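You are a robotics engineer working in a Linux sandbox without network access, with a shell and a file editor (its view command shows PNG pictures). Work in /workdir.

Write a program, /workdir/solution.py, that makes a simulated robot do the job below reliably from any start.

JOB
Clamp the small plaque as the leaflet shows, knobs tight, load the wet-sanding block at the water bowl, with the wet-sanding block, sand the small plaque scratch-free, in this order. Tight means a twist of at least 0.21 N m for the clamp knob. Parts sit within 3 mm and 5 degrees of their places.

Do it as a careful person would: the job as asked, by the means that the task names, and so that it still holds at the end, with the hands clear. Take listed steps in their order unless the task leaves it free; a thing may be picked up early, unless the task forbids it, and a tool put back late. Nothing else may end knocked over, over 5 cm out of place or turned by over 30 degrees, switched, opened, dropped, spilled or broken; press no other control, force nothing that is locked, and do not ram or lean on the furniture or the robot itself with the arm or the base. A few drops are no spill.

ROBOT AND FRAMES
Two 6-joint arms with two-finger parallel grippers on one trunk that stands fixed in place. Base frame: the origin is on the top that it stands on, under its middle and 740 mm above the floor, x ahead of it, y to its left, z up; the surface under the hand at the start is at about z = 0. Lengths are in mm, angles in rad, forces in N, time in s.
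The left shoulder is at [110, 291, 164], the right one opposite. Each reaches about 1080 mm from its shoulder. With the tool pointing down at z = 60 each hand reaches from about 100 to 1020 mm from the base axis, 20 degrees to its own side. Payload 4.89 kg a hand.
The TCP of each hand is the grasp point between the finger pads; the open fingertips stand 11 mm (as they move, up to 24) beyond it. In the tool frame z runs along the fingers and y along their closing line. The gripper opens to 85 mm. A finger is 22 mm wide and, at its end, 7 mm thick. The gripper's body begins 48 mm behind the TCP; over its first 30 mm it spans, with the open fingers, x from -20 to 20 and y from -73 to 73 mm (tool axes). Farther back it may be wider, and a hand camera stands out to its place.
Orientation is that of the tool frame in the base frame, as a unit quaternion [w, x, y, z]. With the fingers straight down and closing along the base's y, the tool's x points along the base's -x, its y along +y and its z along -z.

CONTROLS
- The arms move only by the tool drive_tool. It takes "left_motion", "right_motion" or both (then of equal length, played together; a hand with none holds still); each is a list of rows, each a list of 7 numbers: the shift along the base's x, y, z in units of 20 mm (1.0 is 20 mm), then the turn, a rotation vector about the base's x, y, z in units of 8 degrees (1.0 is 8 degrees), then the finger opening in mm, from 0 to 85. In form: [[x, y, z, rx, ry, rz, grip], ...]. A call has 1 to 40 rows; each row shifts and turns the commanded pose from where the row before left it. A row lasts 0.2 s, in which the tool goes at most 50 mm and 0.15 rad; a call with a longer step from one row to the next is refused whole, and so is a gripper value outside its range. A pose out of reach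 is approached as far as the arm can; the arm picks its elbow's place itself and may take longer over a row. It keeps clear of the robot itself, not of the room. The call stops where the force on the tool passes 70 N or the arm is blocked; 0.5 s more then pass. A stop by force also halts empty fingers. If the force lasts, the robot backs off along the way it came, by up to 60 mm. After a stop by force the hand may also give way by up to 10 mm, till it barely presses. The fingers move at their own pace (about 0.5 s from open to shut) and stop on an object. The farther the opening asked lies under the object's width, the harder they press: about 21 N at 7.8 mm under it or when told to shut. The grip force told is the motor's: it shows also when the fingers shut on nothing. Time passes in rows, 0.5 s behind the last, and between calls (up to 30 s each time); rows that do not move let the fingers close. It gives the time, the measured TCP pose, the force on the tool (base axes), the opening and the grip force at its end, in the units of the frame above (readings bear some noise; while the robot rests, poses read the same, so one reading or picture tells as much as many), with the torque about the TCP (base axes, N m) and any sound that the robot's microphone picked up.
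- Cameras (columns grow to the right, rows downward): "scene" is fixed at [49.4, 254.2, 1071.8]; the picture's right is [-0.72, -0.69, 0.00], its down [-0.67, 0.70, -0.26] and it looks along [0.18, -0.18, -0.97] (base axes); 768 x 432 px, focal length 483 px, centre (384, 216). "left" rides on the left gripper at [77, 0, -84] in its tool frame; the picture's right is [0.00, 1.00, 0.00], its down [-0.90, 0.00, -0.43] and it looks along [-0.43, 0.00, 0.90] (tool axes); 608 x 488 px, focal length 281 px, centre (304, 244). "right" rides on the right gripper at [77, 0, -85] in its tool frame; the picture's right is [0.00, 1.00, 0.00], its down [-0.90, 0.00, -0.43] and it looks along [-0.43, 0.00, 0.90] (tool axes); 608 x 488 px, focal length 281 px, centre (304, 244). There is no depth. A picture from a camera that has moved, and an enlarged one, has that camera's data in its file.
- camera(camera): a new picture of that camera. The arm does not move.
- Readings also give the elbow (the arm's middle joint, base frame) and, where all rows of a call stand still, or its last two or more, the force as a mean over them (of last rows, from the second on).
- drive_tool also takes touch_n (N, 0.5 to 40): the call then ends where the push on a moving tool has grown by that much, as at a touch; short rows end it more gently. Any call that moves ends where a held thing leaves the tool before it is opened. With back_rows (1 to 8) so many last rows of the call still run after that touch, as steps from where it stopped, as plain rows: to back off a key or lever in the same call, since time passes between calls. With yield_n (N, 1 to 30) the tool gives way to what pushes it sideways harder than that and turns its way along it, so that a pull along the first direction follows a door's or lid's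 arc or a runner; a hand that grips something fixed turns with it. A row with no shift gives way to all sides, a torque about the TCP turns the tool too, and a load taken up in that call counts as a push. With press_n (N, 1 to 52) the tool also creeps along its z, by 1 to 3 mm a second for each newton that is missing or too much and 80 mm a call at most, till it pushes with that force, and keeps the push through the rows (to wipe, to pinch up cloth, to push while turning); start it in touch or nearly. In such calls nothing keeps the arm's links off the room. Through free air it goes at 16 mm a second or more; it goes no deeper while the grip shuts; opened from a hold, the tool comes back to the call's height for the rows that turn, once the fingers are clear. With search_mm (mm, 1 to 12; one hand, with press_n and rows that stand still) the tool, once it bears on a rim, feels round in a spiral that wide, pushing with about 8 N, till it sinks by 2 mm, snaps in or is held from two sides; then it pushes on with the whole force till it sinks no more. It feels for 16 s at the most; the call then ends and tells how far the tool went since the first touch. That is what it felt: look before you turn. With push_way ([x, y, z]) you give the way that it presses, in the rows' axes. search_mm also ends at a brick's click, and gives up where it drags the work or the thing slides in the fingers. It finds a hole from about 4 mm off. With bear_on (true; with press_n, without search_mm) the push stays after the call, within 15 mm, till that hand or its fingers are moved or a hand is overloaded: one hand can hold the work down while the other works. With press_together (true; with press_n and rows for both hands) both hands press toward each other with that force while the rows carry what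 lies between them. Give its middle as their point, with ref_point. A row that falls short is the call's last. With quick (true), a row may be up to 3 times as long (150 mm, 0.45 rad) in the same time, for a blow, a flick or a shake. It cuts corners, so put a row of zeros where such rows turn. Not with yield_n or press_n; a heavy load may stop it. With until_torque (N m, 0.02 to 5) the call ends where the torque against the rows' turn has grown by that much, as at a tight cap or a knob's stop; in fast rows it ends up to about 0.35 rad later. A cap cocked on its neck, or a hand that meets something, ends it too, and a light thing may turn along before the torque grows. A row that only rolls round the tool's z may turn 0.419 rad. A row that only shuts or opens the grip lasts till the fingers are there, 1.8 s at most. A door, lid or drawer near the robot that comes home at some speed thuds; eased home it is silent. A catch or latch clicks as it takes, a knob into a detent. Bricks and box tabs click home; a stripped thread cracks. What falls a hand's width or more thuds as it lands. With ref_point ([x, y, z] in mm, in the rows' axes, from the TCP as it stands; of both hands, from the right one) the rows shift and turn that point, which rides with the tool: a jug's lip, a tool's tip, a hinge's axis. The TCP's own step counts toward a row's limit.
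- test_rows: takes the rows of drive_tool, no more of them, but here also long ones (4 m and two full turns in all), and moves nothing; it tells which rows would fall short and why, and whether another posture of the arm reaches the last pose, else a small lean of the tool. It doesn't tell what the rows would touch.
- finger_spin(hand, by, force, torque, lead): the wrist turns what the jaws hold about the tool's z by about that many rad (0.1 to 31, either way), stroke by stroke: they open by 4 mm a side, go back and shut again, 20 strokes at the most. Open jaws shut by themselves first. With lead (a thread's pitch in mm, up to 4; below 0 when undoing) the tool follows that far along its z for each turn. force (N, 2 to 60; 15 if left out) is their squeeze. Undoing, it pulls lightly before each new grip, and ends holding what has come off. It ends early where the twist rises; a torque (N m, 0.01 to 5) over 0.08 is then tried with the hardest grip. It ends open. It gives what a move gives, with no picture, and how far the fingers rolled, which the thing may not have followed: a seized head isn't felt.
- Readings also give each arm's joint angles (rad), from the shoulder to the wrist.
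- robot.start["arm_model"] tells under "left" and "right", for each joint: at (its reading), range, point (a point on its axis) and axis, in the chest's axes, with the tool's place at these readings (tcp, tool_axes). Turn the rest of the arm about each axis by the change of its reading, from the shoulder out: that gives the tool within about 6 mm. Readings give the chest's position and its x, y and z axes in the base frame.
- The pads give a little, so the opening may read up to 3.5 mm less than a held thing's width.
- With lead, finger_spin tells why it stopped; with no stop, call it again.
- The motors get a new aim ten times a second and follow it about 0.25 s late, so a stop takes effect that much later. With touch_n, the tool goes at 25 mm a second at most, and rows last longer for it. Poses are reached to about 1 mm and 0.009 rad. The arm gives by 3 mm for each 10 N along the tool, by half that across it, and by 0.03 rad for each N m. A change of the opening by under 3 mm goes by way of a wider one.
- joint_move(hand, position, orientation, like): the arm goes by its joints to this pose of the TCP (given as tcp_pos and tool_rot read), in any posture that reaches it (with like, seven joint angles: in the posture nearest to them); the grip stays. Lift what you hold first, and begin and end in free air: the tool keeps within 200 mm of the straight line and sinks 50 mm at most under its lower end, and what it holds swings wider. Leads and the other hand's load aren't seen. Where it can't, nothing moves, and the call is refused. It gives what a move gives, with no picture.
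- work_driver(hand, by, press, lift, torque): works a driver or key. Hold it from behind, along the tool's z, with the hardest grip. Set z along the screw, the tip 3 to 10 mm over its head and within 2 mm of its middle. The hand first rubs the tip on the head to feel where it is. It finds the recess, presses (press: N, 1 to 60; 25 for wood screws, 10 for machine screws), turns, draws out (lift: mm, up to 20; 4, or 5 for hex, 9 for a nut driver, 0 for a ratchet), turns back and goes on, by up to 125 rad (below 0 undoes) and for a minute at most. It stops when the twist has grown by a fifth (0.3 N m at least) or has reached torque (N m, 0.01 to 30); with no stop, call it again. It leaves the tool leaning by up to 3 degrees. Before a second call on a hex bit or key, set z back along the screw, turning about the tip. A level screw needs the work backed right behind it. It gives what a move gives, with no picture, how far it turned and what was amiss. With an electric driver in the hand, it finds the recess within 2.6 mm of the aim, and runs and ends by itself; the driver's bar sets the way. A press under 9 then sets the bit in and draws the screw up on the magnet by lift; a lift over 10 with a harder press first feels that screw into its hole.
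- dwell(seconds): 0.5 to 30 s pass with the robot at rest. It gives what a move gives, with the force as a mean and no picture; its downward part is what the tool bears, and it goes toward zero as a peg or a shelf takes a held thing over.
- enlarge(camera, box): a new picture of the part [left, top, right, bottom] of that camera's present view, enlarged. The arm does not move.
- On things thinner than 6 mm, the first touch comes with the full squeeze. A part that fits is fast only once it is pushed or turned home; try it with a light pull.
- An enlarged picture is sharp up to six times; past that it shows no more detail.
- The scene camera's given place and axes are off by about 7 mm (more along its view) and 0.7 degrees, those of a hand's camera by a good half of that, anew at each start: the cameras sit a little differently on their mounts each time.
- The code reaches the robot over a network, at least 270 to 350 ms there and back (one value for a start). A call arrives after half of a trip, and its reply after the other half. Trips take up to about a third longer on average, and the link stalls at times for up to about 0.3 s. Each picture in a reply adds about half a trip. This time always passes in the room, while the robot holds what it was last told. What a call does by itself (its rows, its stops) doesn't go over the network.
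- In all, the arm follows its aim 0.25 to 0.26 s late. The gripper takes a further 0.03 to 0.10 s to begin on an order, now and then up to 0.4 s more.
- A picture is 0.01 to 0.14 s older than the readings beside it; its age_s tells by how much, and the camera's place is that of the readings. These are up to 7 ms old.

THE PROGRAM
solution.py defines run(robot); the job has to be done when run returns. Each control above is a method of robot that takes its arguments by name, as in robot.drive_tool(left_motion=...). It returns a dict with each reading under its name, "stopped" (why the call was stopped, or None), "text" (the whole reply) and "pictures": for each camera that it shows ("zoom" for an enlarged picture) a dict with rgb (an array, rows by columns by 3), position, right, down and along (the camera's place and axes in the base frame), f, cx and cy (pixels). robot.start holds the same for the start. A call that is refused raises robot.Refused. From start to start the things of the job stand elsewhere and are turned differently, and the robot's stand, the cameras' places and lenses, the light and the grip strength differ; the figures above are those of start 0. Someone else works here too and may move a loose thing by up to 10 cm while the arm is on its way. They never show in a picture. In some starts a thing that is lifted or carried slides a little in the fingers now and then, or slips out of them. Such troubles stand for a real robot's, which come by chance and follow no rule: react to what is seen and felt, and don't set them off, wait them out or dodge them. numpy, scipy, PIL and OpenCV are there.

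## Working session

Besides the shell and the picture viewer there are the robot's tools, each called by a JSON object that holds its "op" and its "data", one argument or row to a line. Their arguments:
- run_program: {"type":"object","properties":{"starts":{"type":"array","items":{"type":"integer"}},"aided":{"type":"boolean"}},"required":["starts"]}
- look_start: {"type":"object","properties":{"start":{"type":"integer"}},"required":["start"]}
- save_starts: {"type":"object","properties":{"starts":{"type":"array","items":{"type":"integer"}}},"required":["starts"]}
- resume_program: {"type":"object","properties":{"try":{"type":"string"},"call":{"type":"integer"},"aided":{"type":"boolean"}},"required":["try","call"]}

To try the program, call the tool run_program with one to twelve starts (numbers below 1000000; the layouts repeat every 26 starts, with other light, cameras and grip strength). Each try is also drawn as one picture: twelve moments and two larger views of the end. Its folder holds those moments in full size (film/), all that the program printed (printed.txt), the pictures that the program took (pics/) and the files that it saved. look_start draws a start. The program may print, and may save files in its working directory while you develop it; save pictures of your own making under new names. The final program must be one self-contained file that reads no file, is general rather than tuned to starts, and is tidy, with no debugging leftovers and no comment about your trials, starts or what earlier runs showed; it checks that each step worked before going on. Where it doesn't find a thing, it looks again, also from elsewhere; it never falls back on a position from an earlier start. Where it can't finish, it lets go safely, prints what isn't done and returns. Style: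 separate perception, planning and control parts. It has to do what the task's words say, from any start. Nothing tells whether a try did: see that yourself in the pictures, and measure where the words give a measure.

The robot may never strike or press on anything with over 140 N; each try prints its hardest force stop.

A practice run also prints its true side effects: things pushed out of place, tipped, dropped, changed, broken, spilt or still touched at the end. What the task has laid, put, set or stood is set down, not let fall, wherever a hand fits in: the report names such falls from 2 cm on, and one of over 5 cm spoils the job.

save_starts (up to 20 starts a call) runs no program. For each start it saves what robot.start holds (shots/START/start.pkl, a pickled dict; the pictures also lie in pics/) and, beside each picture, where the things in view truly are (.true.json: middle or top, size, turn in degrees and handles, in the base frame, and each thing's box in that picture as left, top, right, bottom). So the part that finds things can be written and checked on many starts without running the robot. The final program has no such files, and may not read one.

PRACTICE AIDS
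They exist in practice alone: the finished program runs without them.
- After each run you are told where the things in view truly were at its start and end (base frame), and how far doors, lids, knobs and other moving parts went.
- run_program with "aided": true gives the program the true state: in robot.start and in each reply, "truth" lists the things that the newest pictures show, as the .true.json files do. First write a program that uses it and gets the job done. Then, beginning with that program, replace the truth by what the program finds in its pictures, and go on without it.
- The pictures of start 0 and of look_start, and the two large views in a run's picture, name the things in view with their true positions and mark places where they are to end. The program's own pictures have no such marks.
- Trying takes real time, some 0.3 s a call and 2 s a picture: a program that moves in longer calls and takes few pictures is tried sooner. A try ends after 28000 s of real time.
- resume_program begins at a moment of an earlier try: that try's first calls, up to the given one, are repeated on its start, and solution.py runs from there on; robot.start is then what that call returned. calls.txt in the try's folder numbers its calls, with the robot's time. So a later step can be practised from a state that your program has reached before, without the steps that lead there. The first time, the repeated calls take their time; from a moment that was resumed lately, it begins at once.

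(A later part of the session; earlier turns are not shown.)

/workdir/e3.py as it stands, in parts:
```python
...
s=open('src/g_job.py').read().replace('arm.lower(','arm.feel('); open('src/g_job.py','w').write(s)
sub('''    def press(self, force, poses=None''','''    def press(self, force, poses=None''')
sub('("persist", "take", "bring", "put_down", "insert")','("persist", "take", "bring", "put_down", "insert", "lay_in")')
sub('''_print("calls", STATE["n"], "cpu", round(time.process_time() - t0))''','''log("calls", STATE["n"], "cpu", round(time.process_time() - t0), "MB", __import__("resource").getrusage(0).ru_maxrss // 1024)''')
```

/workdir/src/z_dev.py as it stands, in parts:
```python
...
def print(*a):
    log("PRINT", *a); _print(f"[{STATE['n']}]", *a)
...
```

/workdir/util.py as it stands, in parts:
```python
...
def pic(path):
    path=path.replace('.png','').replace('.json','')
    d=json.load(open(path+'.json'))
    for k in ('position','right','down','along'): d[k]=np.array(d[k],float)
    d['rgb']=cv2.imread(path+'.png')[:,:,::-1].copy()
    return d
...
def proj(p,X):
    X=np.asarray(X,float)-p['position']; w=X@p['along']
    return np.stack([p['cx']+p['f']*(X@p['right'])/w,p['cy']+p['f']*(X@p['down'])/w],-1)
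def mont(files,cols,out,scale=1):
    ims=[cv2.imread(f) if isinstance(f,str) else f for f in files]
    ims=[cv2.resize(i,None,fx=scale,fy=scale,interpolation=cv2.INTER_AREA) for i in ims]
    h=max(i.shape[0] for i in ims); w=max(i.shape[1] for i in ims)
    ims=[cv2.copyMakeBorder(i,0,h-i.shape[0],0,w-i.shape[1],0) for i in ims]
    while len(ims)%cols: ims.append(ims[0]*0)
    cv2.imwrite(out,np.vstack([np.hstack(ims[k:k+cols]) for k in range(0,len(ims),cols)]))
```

{"op": "run_program", "data": {
  "starts": [80,81,82,83,84,85,86,87,88,89],
  "aided": false
}}

```text
start 80: the program ran to its end; ended at 1161 s after 468 calls; force stops 0; side effects: none; picture: runs/038_start80/film.png
truly, at the start (base frame, mm): small plaque middle [105.0, 203.0, 9.0], turned 107.0 degrees; jig jaw middle [64.0, -122.0, 6.0], turned -179.0 degrees; jig jaw middle [256.0, -113.0, 6.0], turned -32.0 degrees; clamp knob middle [436.0, -57.0, 10.0], turned -108.0 degrees; clamp knob middle [357.0, -138.0, 10.0], turned -31.0 degrees; wet-sanding block middle [420.0, 205.0, 21.0], turned -175.0 degrees; water bowl middle [361.0, 399.0, 22.0], turned -77.0 degrees; sanding leaflet middle [576.0, 101.0, 133.0], turned -90.0 degrees; orange t-shirt middle [353.0, -317.0, 31.0]
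truly, at the end (base frame, mm): small plaque middle [295.0, 104.0, 25.0], turned 90.0 degrees; jig jaw middle [295.0, 8.0, 22.0], turned -90.0 degrees; jig jaw middle [295.0, 202.0, 22.0], turned 90.0 degrees; clamp knob middle [295.0, 229.0, 38.0], turned -131.0 degrees; clamp knob middle [295.0, -19.0, 38.0], turned -45.0 degrees; wet-sanding block middle [419.0, 205.0, 21.0], turned -175.0 degrees; water bowl middle [361.0, 399.0, 22.0], turned -77.0 degrees; sanding leaflet middle [576.0, 101.0, 133.0], turned -90.0 degrees; orange t-shirt middle [353.0, -317.0, 31.0]
Setback (fit the first jaw): the jig jaw slipped out of the fingers.
Setback (fit the first jaw): the fingers did not close on the jig jaw.
Setback (fit the first jaw): the right arm stopped: stopped in row 1 (right hand): the held thing left the tool; the commanded pose is now the measured one.
Setback (fit the first jaw): the jig jaw is no longer where it was.
Setback (tighten the second knob): the clamp knob is no longer where it was.
Setback (wet the block and sand the plaque): the sanding block slipped out of the fingers.

start 81: the program ran to its end; ended at 846 s after 288 calls; force stops 0; side effects: none; picture: runs/038_start81/film.png
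truly, at the start (base frame, mm): small plaque middle [370.0, 310.0, 9.0], turned 1.0 degrees; jig jaw middle [129.0, -10.0, 6.0], turned 173.0 degrees; jig jaw middle [214.0, -217.0, 6.0], turned 89.0 degrees; clamp knob middle [410.0, 22.0, 10.0], turned 139.0 degrees; clamp knob middle [416.0, -74.0, 10.0], turned -124.0 degrees; wet-sanding block middle [429.0, 133.0, 21.0], turned -161.0 degrees; water bowl middle [352.0, 446.0, 22.0], turned 80.0 degrees; sanding leaflet middle [598.0, 193.0, 133.0], turned -86.0 degrees
truly, at the end (base frame, mm): small plaque middle [295.0, 104.0, 25.0], turned 91.0 degrees; jig jaw middle [295.0, 202.0, 22.0], turned 91.0 degrees; jig jaw middle [295.0, 8.0, 22.0], turned -90.0 degrees; clamp knob middle [295.0, 229.0, 38.0], turned 117.0 degrees; clamp knob middle [295.0, -19.0, 38.0], turned -152.0 degrees; wet-sanding block middle [428.0, 133.0, 21.0], turned -160.0 degrees; water bowl middle [352.0, 446.0, 22.0], turned 80.0 degrees; sanding leaflet middle [598.0, 193.0, 133.0], turned -86.0 degrees; orange t-shirt middle [353.0, -317.0, 31.0]
Setback (fit the second jaw): the jig jaw slipped out of the fingers.

start 82: the program ran to its end; ended at 870 s after 296 calls; force stops 0; side effects: none; picture: runs/038_start82/film.png
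truly, at the start (base frame, mm): small plaque middle [300.0, 300.0, 9.0], turned -15.0 degrees; jig jaw middle [436.0, 44.0, 6.0], turned 119.0 degrees; jig jaw middle [128.0, 61.0, 6.0], turned 31.0 degrees; clamp knob middle [321.0, -105.0, 10.0], turned 74.0 degrees; clamp knob middle [415.0, -165.0, 10.0], turned 163.0 degrees; wet-sanding block middle [450.0, 333.0, 21.0], turned -42.0 degrees; water bowl middle [290.0, 453.0, 22.0], turned 59.0 degrees; sanding leaflet middle [613.0, 118.0, 133.0], turned -89.0 degrees
truly, at the end (base frame, mm): small plaque middle [295.0, 105.0, 25.0], turned -90.0 degrees; jig jaw middle [294.0, 202.0, 22.0], turned 90.0 degrees; jig jaw middle [295.0, 8.0, 22.0], turned -90.0 degrees; clamp knob middle [295.0, 229.0, 38.0], turned 37.0 degrees; clamp knob middle [295.0, -19.0, 38.0], turned 152.0 degrees; wet-sanding block middle [450.0, 333.0, 21.0], turned -42.0 degrees; water bowl middle [290.0, 453.0, 22.0], turned 59.0 degrees; sanding leaflet middle [613.0, 118.0, 133.0], turned -89.0 degrees; orange t-shirt middle [353.0, -317.0, 31.0]

start 83: the program ran to its end; ended at 794 s after 270 calls; force stops 0; side effects: none; picture: runs/038_start83/film.png
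truly, at the start (base frame, mm): small plaque middle [244.0, 320.0, 9.0], turned -148.0 degrees; jig jaw middle [108.0, -68.0, 6.0], turned -177.0 degrees; jig jaw middle [426.0, 20.0, 6.0], turned 101.0 degrees; clamp knob middle [331.0, -96.0, 10.0], turned -3.0 degrees; clamp knob middle [358.0, -178.0, 10.0], turned 108.0 degrees; wet-sanding block middle [399.0, 340.0, 21.0], turned 76.0 degrees; water bowl middle [251.0, 467.0, 22.0], turned -85.0 degrees; sanding leaflet middle [603.0, 78.0, 133.0], turned -96.0 degrees
truly, at the end (base frame, mm): small plaque middle [294.0, 104.0, 25.0], turned -90.0 degrees; jig jaw middle [296.0, 8.0, 22.0], turned -90.0 degrees; jig jaw middle [294.0, 202.0, 22.0], turned 90.0 degrees; clamp knob middle [295.0, 229.0, 38.0], turned -32.0 degrees; clamp knob middle [295.0, -19.0, 38.0], turned 89.0 degrees; wet-sanding block middle [399.0, 338.0, 21.0], turned 76.0 degrees; sanding leaflet middle [603.0, 78.0, 133.0], turned -96.0 degrees; orange t-shirt middle [353.0, -317.0, 31.0]

start 84: the program ran to its end; ended at 830 s after 282 calls; force stops 0; side effects: none; picture: runs/038_start84/film.png
truly, at the start (base frame, mm): small plaque middle [102.0, 278.0, 9.0], turned -1.0 degrees; jig jaw middle [121.0, 62.0, 6.0], turned -165.0 degrees; jig jaw middle [278.0, -142.0, 6.0], turned -102.0 degrees; clamp knob middle [453.0, -4.0, 10.0], turned 129.0 degrees; clamp knob middle [444.0, -191.0, 10.0], turned -115.0 degrees; wet-sanding block middle [462.0, 265.0, 21.0], turned -52.0 degrees; water bowl middle [409.0, 433.0, 22.0], turned 61.0 degrees; sanding leaflet middle [609.0, -4.0, 133.0], turned -92.0 degrees; orange t-shirt middle [353.0, -317.0, 31.0]
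truly, at the end (base frame, mm): small plaque middle [295.0, 105.0, 25.0], turned -90.0 degrees; jig jaw middle [295.0, 202.0, 22.0], turned 90.0 degrees; jig jaw middle [295.0, 8.0, 22.0], turned -90.0 degrees; clamp knob middle [295.0, 229.0, 38.0], turned 115.0 degrees; clamp knob middle [295.0, -19.0, 38.0], turned -136.0 degrees; wet-sanding block middle [463.0, 265.0, 21.0], turned -52.0 degrees; water bowl middle [409.0, 433.0, 22.0], turned 61.0 degrees; sanding leaflet middle [609.0, -4.0, 133.0], turned -92.0 degrees; orange t-shirt middle [353.0, -317.0, 31.0]

start 85: the program ran to its end; ended at 868 s after 307 calls; force stops 0; side effects: none; picture: runs/038_start85/film.png
truly, at the start (base frame, mm): small plaque middle [322.0, 542.0, 9.0], turned 1.0 degrees; jig jaw middle [147.0, 82.0, 6.0], turned -43.0 degrees; jig jaw middle [161.0, 196.0, 6.0], turned 5.0 degrees; clamp knob middle [413.0, 286.0, 10.0], turned 67.0 degrees; clamp knob middle [317.0, 97.0, 10.0], turned -178.0 degrees; wet-sanding block middle [295.0, 650.0, 21.0], turned 93.0 degrees; water bowl middle [142.0, 655.0, 22.0], turned -169.0 degrees; orange t-shirt middle [353.0, -117.0, 31.0]; sanding leaflet middle [601.0, 333.0, 133.0], turned -82.0 degrees
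truly, at the end (base frame, mm): small plaque middle [295.0, 306.0, 25.0], turned -90.0 degrees; jig jaw middle [295.0, 208.0, 22.0], turned -90.0 degrees; jig jaw middle [295.0, 402.0, 22.0], turned 90.0 degrees; clamp knob middle [295.0, 429.0, 38.0], turned 48.0 degrees; clamp knob middle [295.0, 181.0, 38.0], turned 160.0 degrees; wet-sanding block middle [296.0, 651.0, 21.0], turned 93.0 degrees; water bowl middle [142.0, 655.0, 22.0], turned -169.0 degrees; sanding leaflet middle [601.0, 333.0, 133.0], turned -82.0 degrees; orange t-shirt middle [353.0, -117.0, 31.0]
Setback (tighten the first knob): the clamp knob is no longer where it was.

start 86: the program ran to its end; ended at 840 s after 281 calls; force stops 0; side effects: none; picture: runs/038_start86/film.png
truly, at the start (base frame, mm): small plaque middle [212.0, 335.0, 9.0], turned 33.0 degrees; jig jaw middle [443.0, 191.0, 6.0], turned -166.0 degrees; jig jaw middle [383.0, -49.0, 6.0], turned 0.0 degrees; clamp knob middle [417.0, 23.0, 10.0], turned -124.0 degrees; clamp knob middle [439.0, -143.0, 10.0], turned 150.0 degrees; wet-sanding block middle [446.0, 318.0, 21.0], turned -75.0 degrees; water bowl middle [240.0, 491.0, 22.0], turned -168.0 degrees; sanding leaflet middle [622.0, 144.0, 133.0], turned -88.0 degrees; orange t-shirt middle [353.0, -267.0, 31.0]
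truly, at the end (base frame, mm): small plaque middle [294.0, 156.0, 25.0], turned 90.0 degrees; jig jaw middle [294.0, 252.0, 22.0], turned 90.0 degrees; jig jaw middle [294.0, 58.0, 22.0], turned -90.0 degrees; clamp knob middle [295.0, 279.0, 38.0], turned -150.0 degrees; clamp knob middle [295.0, 31.0, 38.0], turned 132.0 degrees; wet-sanding block middle [446.0, 317.0, 21.0], turned -74.0 degrees; water bowl middle [240.0, 491.0, 22.0], turned -168.0 degrees; sanding leaflet middle [622.0, 144.0, 133.0], turned -88.0 degrees; orange t-shirt middle [353.0, -267.0, 31.0]
Setback (fit the second jaw): the jig jaw is no longer where it was.

start 87: the program ran to its end; ended at 856 s after 304 calls; force stops 0; side effects: none; picture: runs/038_start87/film.png
truly, at the start (base frame, mm): small plaque middle [316.0, 321.0, 9.0], turned -177.0 degrees; jig jaw middle [138.0, -68.0, 6.0], turned 113.0 degrees; jig jaw middle [303.0, -128.0, 6.0], turned -105.0 degrees; clamp knob middle [425.0, -47.0, 10.0], turned 169.0 degrees; clamp knob middle [379.0, -171.0, 10.0], turned -111.0 degrees; wet-sanding block middle [434.0, 191.0, 21.0], turned 104.0 degrees; water bowl middle [311.0, 459.0, 22.0], turned 13.0 degrees; sanding leaflet middle [602.0, 201.0, 133.0], turned -94.0 degrees; orange t-shirt middle [354.0, -317.0, 31.0]
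truly, at the end (base frame, mm): small plaque middle [294.0, 105.0, 25.0], turned -90.0 degrees; jig jaw middle [295.0, 202.0, 22.0], turned 90.0 degrees; jig jaw middle [295.0, 8.0, 22.0], turned -90.0 degrees; clamp knob middle [295.0, 229.0, 38.0], turned 135.0 degrees; clamp knob middle [295.0, -19.0, 38.0], turned -125.0 degrees; wet-sanding block middle [434.0, 190.0, 21.0], turned 103.0 degrees; water bowl middle [311.0, 459.0, 22.0], turned 13.0 degrees; sanding leaflet middle [602.0, 201.0, 133.0], turned -94.0 degrees; orange t-shirt middle [354.0, -317.0, 31.0]
Setback (tighten the first knob): the clamp knob is no longer where it was.

start 88: the program ran to its end; ended at 952 s after 354 calls; force stops 0; side effects: none; picture: runs/038_start88/film.png
truly, at the start (base frame, mm): small plaque middle [355.0, 409.0, 9.0], turned -2.0 degrees; jig jaw middle [164.0, 208.0, 6.0], turned 86.0 degrees; jig jaw middle [69.0, 123.0, 6.0], turned 120.0 degrees; clamp knob middle [434.0, 148.0, 10.0], turned 19.0 degrees; clamp knob middle [359.0, -34.0, 10.0], turned 98.0 degrees; wet-sanding block middle [418.0, 284.0, 21.0], turned -156.0 degrees; water bowl middle [253.0, 550.0, 22.0], turned 88.0 degrees; sanding leaflet middle [606.0, 175.0, 133.0], turned -92.0 degrees; orange t-shirt middle [353.0, -217.0, 31.0]
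truly, at the end (base frame, mm): small plaque middle [294.0, 206.0, 25.0], turned -90.0 degrees; jig jaw middle [294.0, 302.0, 22.0], turned 90.0 degrees; jig jaw middle [294.0, 108.0, 22.0], turned -91.0 degrees; clamp knob middle [295.0, 329.0, 38.0], turned 0.0 degrees; clamp knob middle [295.0, 81.0, 38.0], turned 78.0 degrees; wet-sanding block middle [418.0, 282.0, 21.0], turned -156.0 degrees; water bowl middle [253.0, 550.0, 22.0], turned 88.0 degrees; sanding leaflet middle [606.0, 175.0, 133.0], turned -92.0 degrees; orange t-shirt middle [353.0, -217.0, 31.0]
Setback (fit the first jaw): the jig jaw slipped out of the fingers.

start 89: the program ran to its end; ended at 912 s after 322 calls; force stops 0; side effects: none; picture: runs/038_start89/film.png
truly, at the start (base frame, mm): small plaque middle [280.0, 655.0, 9.0], turned -20.0 degrees; jig jaw middle [289.0, 148.0, 6.0], turned -13.0 degrees; jig jaw middle [150.0, 299.0, 6.0], turned -21.0 degrees; clamp knob middle [439.0, 207.0, 10.0], turned 121.0 degrees; clamp knob middle [524.0, 194.0, 10.0], turned 148.0 degrees; wet-sanding block middle [396.0, 652.0, 21.0], turned 65.0 degrees; water bowl middle [102.0, 666.0, 22.0], turned 170.0 degrees; orange t-shirt middle [353.0, -17.0, 31.0]
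truly, at the end (base frame, mm): small plaque middle [296.0, 406.0, 25.0], turned 90.0 degrees; jig jaw middle [296.0, 501.0, 22.0], turned 90.0 degrees; jig jaw middle [295.0, 308.0, 22.0], turned -90.0 degrees; clamp knob middle [295.0, 529.0, 38.0], turned 106.0 degrees; clamp knob middle [295.0, 281.0, 38.0], turned 136.0 degrees; wet-sanding block middle [395.0, 652.0, 21.0], turned 66.0 degrees; water bowl middle [102.0, 666.0, 22.0], turned 170.0 degrees; sanding leaflet middle [579.0, 472.0, 133.0], turned -99.0 degrees; orange t-shirt middle [353.0, -17.0, 31.0]
```

```bash
cd /workdir && python fin.py 038; cat fin.py; ls runs/038_start80; tail -5 runs/038_start80/calls.txt | cut -c1-200
```

```text
import sys,glob,cv2,numpy as np
from util import pic,proj,mont
ims=[]
for run in sorted(glob.glob(f'runs/{sys.argv[1]}_*')):
    p=pic(sorted(glob.glob(run+'/pics/*.png'),key=lambda f:int(f.split('/')[-1].split('_')[0]))[-1])
    # the last view is taken with the tool down over the jig's middle
    a,d=p['along'],p['down']; z=0.90*a-0.43*d; x=-0.43*a-0.90*d
    tcp=p['position']-77*x+84.5*z
    u,v=np.meshgrid(np.arange(-150,150,0.5),np.arange(-45,45,0.5))
    px=proj(p,np.stack([tcp[0]+v,tcp[1]+u,np.full_like(u,34.4)],-1)).astype(np.float32)
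    im=cv2.remap(p['rgb'][...,::-1].copy(),px[...,0],px[...,1],cv2.INTER_CUBIC)
    cv2.putText(im,run.split('start')[-1],(5,18),0,.6,(0,0,255),2); ims.append(im)
mont(ims,2,'v/s.png')
calls.txt
film
film.png
pics
printed.txt
solution.py
464 1153.4 s drive_tool
465 1153.7 s camera
466 1154.2 s test_rows
467 1160.0 s drive_tool
468 1160.3 s camera
```

View /workdir/v/s.png

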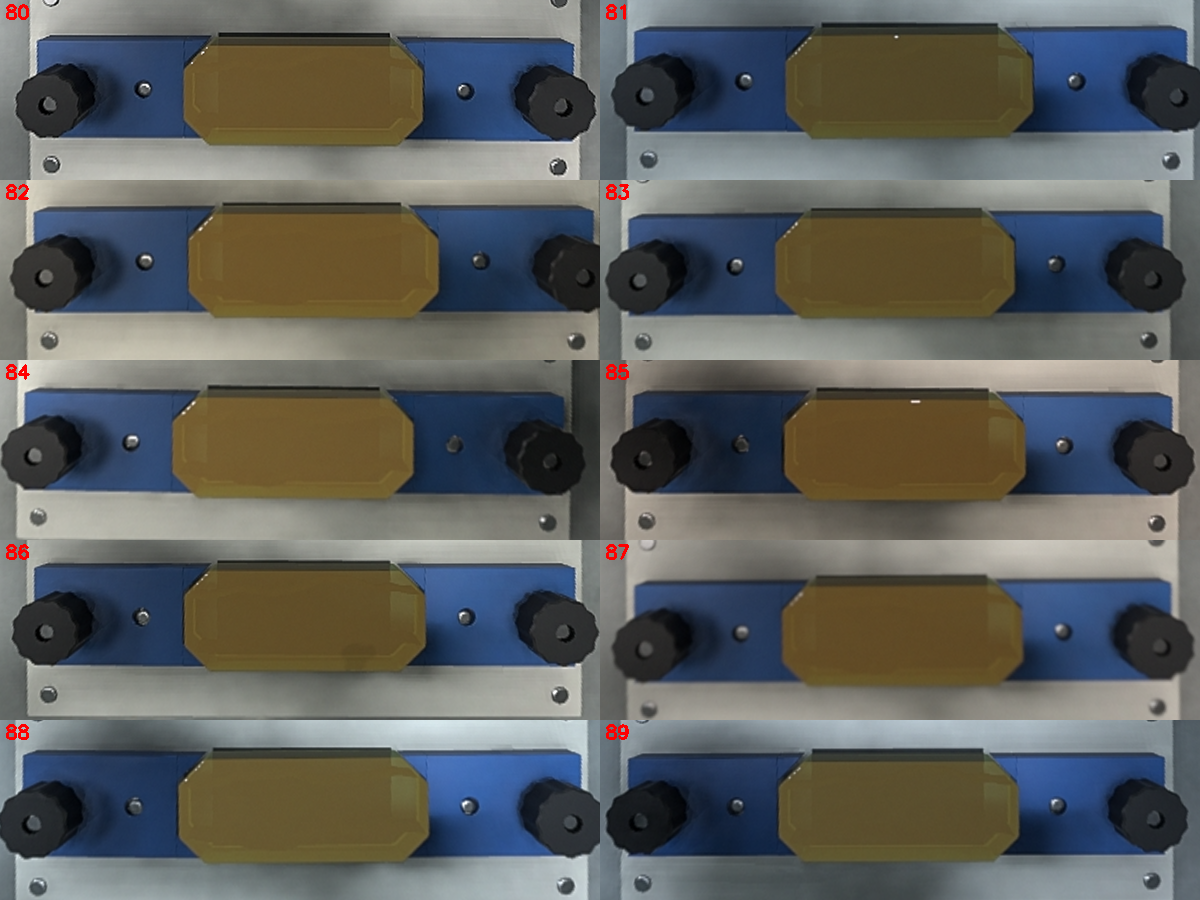

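View /workdir/runs/038_start80/film.png

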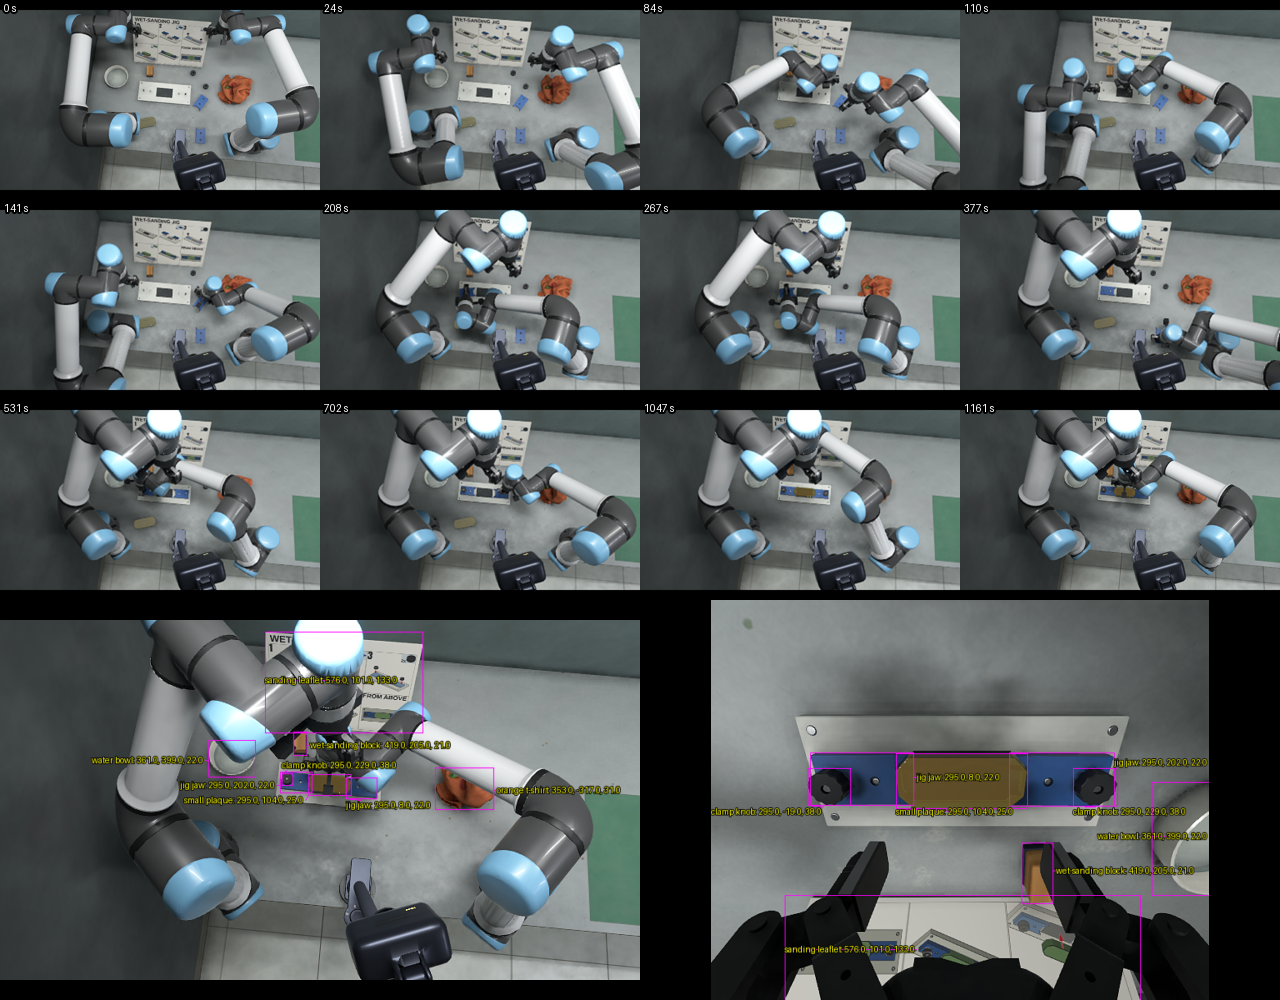

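```bash
cd /workdir && cat > t47.py <<'EOF'
import sys,glob,cv2,numpy as np
from util import pic,proj,mont
ims=[]
for run in ['runs/038_start81','runs/038_start85','runs/038_start86']:
    fs=sorted(glob.glob(run+'/pics/*.png'),key=lambda f:int(f.split('/')[-1].split('_')[0]))
    print(run,[f.split('/')[-1] for f in fs[-8:]])
    for f in fs[-6:]:
        im=cv2.imread(f); im=cv2.resize(im,(400,321)); cv2.putText(im,run[-2:]+' '+f.split('/')[-1],(5,18),0,.6,(0,0,255),2); ims.append(im)
mont(ims,6,'v/s.png')
EOF
python t47.py; sed -n 60,150p runs/038_start80/calls.txt | tr '\n' ';' | cut -c1-3000; ls runs/038_start80/pics/*.png | sed 's/.*\///' | tr '\n' ' '
```

```text
runs/038_start81 ['284_right.png', '289_right.png', '296_right.png', '297_right.png', '304_right.png', '316_right.png', '324_right.png', '327_right.png']
runs/038_start85 ['291_left.png', '296_left.png', '303_left.png', '304_left.png', '315_left.png', '327_left.png', '342_right.png', '345_right.png']
runs/038_start86 ['276_right.png', '280_right.png', '286_right.png', '287_right.png', '296_right.png', '307_right.png', '317_right.png', '320_right.png']
60 106.5 s camera;61 107.0 s test_rows;62 109.6 s drive_tool;63 109.9 s camera;64 110.5 s test_rows;65 113.1 s drive_tool;66 113.3 s camera;67 113.9 s test_rows;68 116.1 s drive_tool;69 116.4 s camera;70 116.9 s test_rows;71 125.3 s drive_tool;72 125.6 s camera;73 126.8 s test_rows;74 128.4 s drive_tool;75 129.6 s drive_tool;76 129.9 s test_rows;77 132.7 s drive_tool;78 133.0 s camera;79 133.5 s test_rows;80 135.1 s drive_tool;81 136.1 s drive_tool;82 140.5 s drive_tool;83 140.8 s camera;84 142.0 s drive_tool;85 143.0 s drive_tool;86 144.9 s drive_tool;87 147.1 s drive_tool;88 147.4 s test_rows;89 151.6 s drive_tool;90 151.9 s camera;91 154.4 s drive_tool;92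 156.0 s drive_tool;93 157.2 s drive_tool;94 157.5 s test_rows;95 160.9 s drive_tool;96 162.1 s drive_tool;97 162.4 s camera;98 163.6 s test_rows;99 166.4 s drive_tool;100 166.7 s camera;101 167.2 s test_rows;102 171.4 s drive_tool;103 171.7 s camera;104 172.3 s test_rows;105 174.8 s drive_tool;106 175.1 s camera;107 175.7 s test_rows;108 179.9 s drive_tool;109 180.1 s camera;110 186.3 s test_rows;111 189.1 s drive_tool;112 190.3 s drive_tool;113 190.6 s test_rows;114 193.6 s drive_tool;115 193.8 s camera;116 194.4 s test_rows;117 196.0 s drive_tool;118 197.0 s drive_tool;119 201.6 s drive_tool;120 201.9 s camera;121 203.1 s drive_tool;122 204.7 s drive_tool;123 206.5 s drive_tool;124 208.3 s drive_tool;125 208.9 s test_rows;126 211.3 s drive_tool;127 211.6 s test_rows;128 216.2 s drive_tool;129 217.4 s drive_tool;130 217.7 s camera;131 218.7 s test_rows;132 220.4 s drive_tool;133 220.7 s camera;134 221.3 s test_rows;135 225.4 s drive_tool;136 225.7 s camera;137 226.3 s test_rows;138 228.8 s drive_tool;139 229.1 s camera;140 229.7 s test_rows;141 233.9 s drive_tool;142 234.1 s camera;143 240.3 s test_rows;144 242.7 s drive_tool;145 243.9 s drive_tool;146 244.2 s test_rows;147 250.2 s drive_tool;148 250.7 s test_rows;149 251.9 s drive_tool;150 252.1 s camera;
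000_left.png 000_right.png 000_scene.png 008_left.png 012_left.png 015_right.png 019_right.png 023_right.png 026_right.png 030_right.png 035_left.png 038_left.png 042_left.png 045_left.png 053_left.png 056_left.png 060_left.png 066_right.png 070_right.png 073_right.png 077_right.png 080_right.png 084_right.png 088_right.png 095_right.png 101_right.png 109_right.png 117_right.png 120_right.png 124_right.png 127_right.png 130_right.png 137_right.png 143_right.png 154_right.png 158_right.png 161_right.png 164_right.png 168_right.png 177_right.png 186_right.png 191_right.png 199_right.png 205_right.png 208_right.png 212_right.png 215_right.png 218_right.png 222_right.png 227_right.png 234_right.png 242_right.png 246_right.png 250_right.png 256_right.png 265_right.png 276_right.png 280_right.png 284_right.png 290_right.png 296_right.png 316_right.png 321_right.png 326_right.png 329_right.png 332_right.png 336_right.png 340_right.png 344_right.png 348_right.png 354_right.png 371_right.png 375_right.png 379_right.png 383_right.png 389_right.png 400_right.png 405_right.png 409_right.png 413_right.png 419_right.png 420_right.png 429_right.png 441_right.png 450_right.png 453_right.png 456_right.png 459_right.png 463_right.png 467_right.png 471_right.png 475_right.png 481_right.png 482_right.png 492_right.png 505_right.png 514_right.png 517_right.png 
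```

```bash
cd /workdir && cat src/g_job.py
```

```text
# ----------------------------------------------------------------------------
# The job
# ----------------------------------------------------------------------------

KNOB_TORQUE = 0.3
SANDING_FORCE = 10.0
JAW_PULL = 2.5    # takes up a jaw's play on its stud; two jaws that sit inwards leave the plaque no room


@contextlib.contextmanager
def reported(doing):
    """Tell of a setback and carry on."""
    try:
        yield
    except Setback as setback:
        print(f"Setback while {doing}: {setback}.")


class Job:
    """The steps of the job in their order, and the ways of handling things that they share."""
    TRIES = 10

    def __init__(self, robot):
        self.cell = Cell(robot)
        self.room = self.cell.room
        self.steps = [
            ("look over the table", self.cell.explore),
            ("measure the jig", self.cell.calibrate),
            ("fit the first jaw", lambda: self.fit_jaw(0)),
            ("fit the second jaw", lambda: self.fit_jaw(np.pi)),
            ("tighten the first knob", lambda: self.fit_knob(0)),
            ("tighten the second knob", lambda: self.fit_knob(np.pi)),
            ("measure the place between the jaws", self.cell.measure_pocket),
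            ("lay the plaque between the jaws", self.fit_plaque),
            ("wet the block and sand the plaque", self.sand),
            ("put the block back", self.return_block)]

    def run(self):
        try:
            while self.steps:
                self.persist(*self.steps[0])
                del self.steps[0]
        except Exception as failure:
            print(f"Stopped: {failure}. Not done: {'; '.join(name for name, _ in self.steps)}.")
        self.recover()

    def persist(self, name, step):
        """Do a step, and after a setback tidy up and do it again."""
        for _ in range(self.TRIES):
            try:
                return step()
            except Setback as setback:
                print(f"Setback ({name}): {setback}.")
                self.recover()
        raise Failure(f"could not {name}")

    def recover(self):
        """Leave both hands empty and clear of the things. What they held will be looked for anew."""
        for arm in self.cell.arms.values():
            thing = arm.thing
            with reported("setting down"):
                if arm.holding:
                    self.put_aside(arm)
            with reported("letting go"):
                if arm.thing:
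                    arm.let_go()
            with reported("drawing back"):
                self.rise(arm)
            if thing:
                self.cell.lose(thing)

    @staticmethod
    def rise(arm):
        """Draw a hand straight up to where it is clear of all things."""
        lowest = arm.thing.kind.lowest(arm.pose @ arm.hold) if arm.thing else arm.pose[2, 3] - 45
        if lowest < CARRY_HEIGHT - 3:
            arm.move(raised(arm.pose, CARRY_HEIGHT - lowest))

    def fetch(self, kind, stages):
        """Take a loose thing of a kind in a way that suits the stages it is to go through. Gives the arm."""
        for _ in range(10):
            things = self.cell.loose(kind)
            things = [thing for thing in things if thing.home is not None] or things
            plan = best_plan(self.room, self.cell.views, things, stages)
            if plan is None:
                self.cell.lose(things[0])
                raise Setback(f"no hand can get at the {kind.name}")
            arm = self.cell.arms[plan.side]
            if plan.dragging:
                self.drag(arm, plan)
            elif self.take(arm, plan):
                if plan.attitude is None:
                    return arm
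                self.put_down(arm, [plan.place])
                self.cell.lose(plan.thing)
        raise Setback(f"the {kind.name} could not be taken")

    def drag(self, arm, plan):
        """Set the shut fingers on a thing and draw it over the table."""
        start, above, end = plan.poses
        self.cell.make_way(arm, plan.poses)
        arm.set_grip(0)
        self.cell.travel(arm, above)
        arm.settle(raised(start, 20), 1.5)
        if arm.feel(raised(start, -30), 2):
            arm.press(4, line(arm.pose, end @ inv(start) @ arm.pose, 4))
        self.rise(arm)
        plan.thing.pose, plan.thing.fumbles = plan.place, 0
        self.cell.lose(plan.thing)

    def take(self, arm, plan):
        """Grip and lift a thing. Gives False if it does not lie as planned or cannot be reached that way."""
        thing = plan.thing
        thing.fumbles += 1
        self.room.tried.append((arm.side, thing.pose @ plan.grasp))
        self.cell.make_way(arm, plan.poses)
        arm.set_grip(opening_for(thing.kind, plan.grasp))
        self.cell.travel(arm, drawn_back(thing.pose @ plan.grasp, LOOK_HEIGHT))
        if self.cell.confirm(arm, thing) > 15:
            return False
        goal = thing.pose @ plan.grasp
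        roomy = empty_mover(arm.side, self.room, thing, plan.grasp).margin([goal, drawn_back(goal, 45)]) >= -1
        if not (roomy and arm.can_follow(line(arm.pose, goal, 12))):
            return False
        arm.settle(drawn_back(goal, 45), 1.5)
        short = distance(arm.pose, goal) + 1 if arm.feel(goal, 6) else 0
        if short > 5 or self.cell.confirm(arm, thing) > 4:
            self.rise(arm)
            return False
        arm.settle(drawn_back(thing.pose @ plan.grasp, short), 1.0)
        arm.set_grip(0)
        arm.thing, arm.hold = thing, centred(thing.kind, inv(arm.pose) @ thing.pose)
        if thing.home is None:
            thing.home = thing.pose
        if not arm.holding:
            raise Setback(f"the fingers did not close on the {thing.kind.name}")
        self.rise(arm)
        thing.fumbles = 0
        return True

    def bring(self, arm, stage):
        """Carry the held thing over the best of a stage's choices, and look how it is held. Gives that choice."""
        grasp = inv(arm.hold)
        cost, choice, poses = best_choice(self.room, arm.side, arm.thing, grasp, stage, arm.pose)
        if not np.isfinite(cost):
            raise Setback(f"the {arm.thing.kind.name} cannot be brought to its place as it is held")
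        if self.cell.mover(arm).margins(poses)[:, 3].min() < 0:
            self.cell.make_way(arm, poses)
        self.cell.travel(arm, poses[-1])
        self.cell.check_hold(arm)
        return choice

    @staticmethod
    def touch_down(arm, place, above, tolerance):
        """Lower the held thing from a height over a place till it bears. Tells whether that is at about the place."""
        goal = place @ inv(arm.hold)
        arm.settle(raised(goal, above))
        for _ in range(2):
            arm.feel(raised(goal, -12), 3)
            if abs(arm.pose[2, 3] - goal[2, 3]) < tolerance:
                return True
        return False

    def put_down(self, arm, places):
        """Set the held thing down at the handiest of some places."""
        place = self.bring(arm, [[place] for place in places])[0]
        if not self.touch_down(arm, place, 55, 10):
            raise Setback(f"something is in the way of the {arm.thing.kind.name}")
        arm.let_go().pose = place
        self.rise(arm)

    def put_aside(self, arm):
        """Set the held thing down where it first lay, or else on a free spot, or else right below."""
        thing = arm.thing
        spare = free_spots(self.room, self.cell.views, thing, arm.pose[:3, 3])
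        for places in itertools.chain([[thing.home]], itertools.islice(spare, 6)):
            try:
                self.rise(arm)
                return self.put_down(arm, places)
            except Setback:
                if not arm.holding:
                    raise
        arm.feel(raised(arm.pose, -250), 3)

    def insert(self, arm, seat, above, force, tolerance):
        """Feel the held part onto its stud, from a height at which it is still free."""
        for search in (3, 4, 5):
            self.touch_down(arm, seat, above, np.inf)
            for _ in range(2):
                arm.press(force, search_mm=search)
                if (arm.pose @ arm.hold)[2, 3] - seat[2, 3] < tolerance:
                    return
            self.rise(arm)
            self.cell.check_hold(arm)
        raise Setback(f"the {arm.thing.kind.name} does not go into its place")

    def lay_in(self, arm, seat, tilted):
        """Set the plaque's heel down, slide it home into that jaw and lower the other end."""
        if not self.touch_down(arm, tilted, 22, 8):
            raise Setback("the plaque's heel does not come down between the jaws")
        level = arm.pose[2, 3] + 1
        for _ in range(4):
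            arm.feel(seat @ shift(-12, 0, level - arm.pose[2, 3]) @ inv(seat) @ arm.pose, 4, 1.0)
            if (inv(seat @ HEEL) @ arm.pose @ arm.hold @ HEEL)[0, 3] < 2.5:
                break
        arm.press(5, [pose @ inv(arm.hold) for pose in bedding_path(seat, arm.pose @ arm.hold)])

    @staticmethod
    def release_at(arm, place):
        """Slide a part that has come to rest towards a place, as far as its play allows, and let go of it."""
        goal = place @ inv(arm.hold)
        arm.move(raised(goal, arm.pose[2, 3] - goal[2, 3]))
        arm.let_go()

    def verify(self, arm, thing, seat):
        """Draw back from a fitted part and look that it sits in its place."""
        arm.move(raised(arm.pose, LOOK_HEIGHT))
        views = [self.cell.look(arm), *self.cell.look_across(arm, seat)]
        fit = fit_pose(views, thing.kind, seat, UNROLLED)
        x, y, z = (inv(seat) @ fit.pose)[:3, 3]
        if not fit.good or np.hypot(x, y) > 2.7 or z > 3.5 or angle(fit.pose, seat) > deg(5):
            self.cell.lose(thing)
            raise Setback(f"the {thing.kind.name} does not sit in its place")
        thing.pose, thing.loose = seat, False

    def fit_jaw(self, end):
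        """Put a jaw over the stud and the pin at one end of the jig, and draw it outwards to make room."""
        stage = jaw_seats(self.cell.jig, end)
        arm = self.fetch(JAW, [stage])
        jaw, seat = arm.thing, self.bring(arm, stage)[0]
        self.insert(arm, seat, STUD.size[2] + 6 - seat[2, 3], 8, 4)
        self.release_at(arm, seat @ shift(JAW_PULL))
        self.verify(arm, jaw, seat)

    def fit_knob(self, end):
        """Screw a knob down till it is tight. One that jams or runs free is taken off again."""
        stage = knob_seats(self.cell.jig, end)
        arm = self.fetch(KNOB, [stage])
        knob, seat = arm.thing, self.bring(arm, stage)[0]
        self.insert(arm, raised(seat, THREAD_LENGTH), 16, 6, 3)
        arm.let_go()
        arm.settle(spinning_pose(seat, arm.pose))
        stopped, rolled = arm.spin(1, torque=KNOB_TORQUE)
        if "rose to the torque" not in stopped or rolled < 0.7 * THREAD_ANGLE:
            arm.spin(-1)
            arm.thing = knob
            if arm.holding:
                arm.set_grip(0)
            raise Setback("the knob did not run down its thread till tight")
        knob.pose, knob.loose = seat, False
        self.rise(arm)

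    def fit_plaque(self):
        stage = plaque_seats(self.cell.pocket)
        arm = self.fetch(PLAQUE, [stage])
        plaque, (seat, tilted) = arm.thing, self.bring(arm, stage)
        self.lay_in(arm, seat, tilted)
        centre = nearest_twin(PLAQUE, raised(self.cell.jig, JIG.high), seat)
        self.release_at(arm, centre)
        self.verify(arm, plaque, centre)

    def sand(self):
        """Wet the block, rub it over the whole plaque, set it down and look that no haze is left."""
        bowl = self.cell.loose(BOWL)[0]
        stage = sanding_poses(self.cell.pocket)
        arm = self.fetch(BLOCK, [dips(bowl.pose), stage])
        self.wet(arm, bowl)
        middle = self.bring(arm, stage)[0]
        if not self.touch_down(arm, middle, 15, 7):
            raise Setback("the block does not meet the plaque's top")
        arm.press(SANDING_FORCE, sanding_path(self.cell.pocket, arm.pose, 2))
        self.rise(arm)
        self.put_aside(arm)
        views = self.cell.look_over_jig()
        if not views or haze_share(views, self.cell.pocket) > 0.01:
            raise Setback("the plaque does not look clear all over")

    def wet(self, arm, bowl):
        """Dip the held block to the bowl's floor."""
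        for _ in range(3):
            dip = self.bring(arm, dips(bowl.pose))[0]
            if self.cell.confirm(arm, bowl) < 15:
                break
        if not self.touch_down(arm, dip, 55, 8):
            raise Setback("the block does not meet the bowl's floor")
        self.cell.link.call("dwell", seconds=2)
        self.rise(arm)

    def return_block(self):
        """Bring the block back to where it lay, unless it is there already."""
        block = self.cell.loose(BLOCK)[0]
        if distance(block.pose, block.home) > 15 or angle(block.pose, block.home) > deg(12):
            self.put_down(self.fetch(BLOCK, [[[block.home]]]), [block.home])


def run(robot):
    Job(robot).run()
```

```bash
cd /workdir && cat > t48.py <<'EOF'
import sys,glob,cv2,numpy as np
from util import mont
ims=[]
for n in [95,101,109,117,124,130,137,143,154,158,168,177,186,191,199,205,208,212,218,227,234,242,246,250]:
    f=f'runs/038_start80/pics/{n:03d}_right.png'
    im=cv2.resize(cv2.imread(f),(304,244)); cv2.putText(im,str(n),(5,18),0,.6,(0,0,255),2); ims.append(im)
mont(ims,6,'v/s2.png')
import sys,glob,cv2,numpy as np
from util import pic,proj,mont
ims=[]
for run in ['runs/038_start81','runs/038_start85','runs/038_start86']:
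    fs=sorted(glob.glob(run+'/pics/*.png'),key=lambda f:int(f.split('/')[-1].split('_')[0]))
    for f in fs[-2:]:
        p=pic(f)
        cy={'81':105,'85':305,'86':155}[run[-2:]]
        u,v=np.meshgrid(np.arange(-75,75,0.2),np.arange(-35,35,0.2))
        px=proj(p,np.stack([295+v,cy+u,np.full_like(u,34.4)],-1)).astype(np.float32)
        im=cv2.remap(p['rgb'][...,::-1].copy(),px[...,0],px[...,1],cv2.INTER_CUBIC)
        cv2.putText(im,run[-2:]+' '+f.split('/')[-1],(5,18),0,.6,(0,0,255),2); ims.append(im)
mont(ims,2,'v/s.png')
EOF
python t48.py
```

```text
(no output)
```

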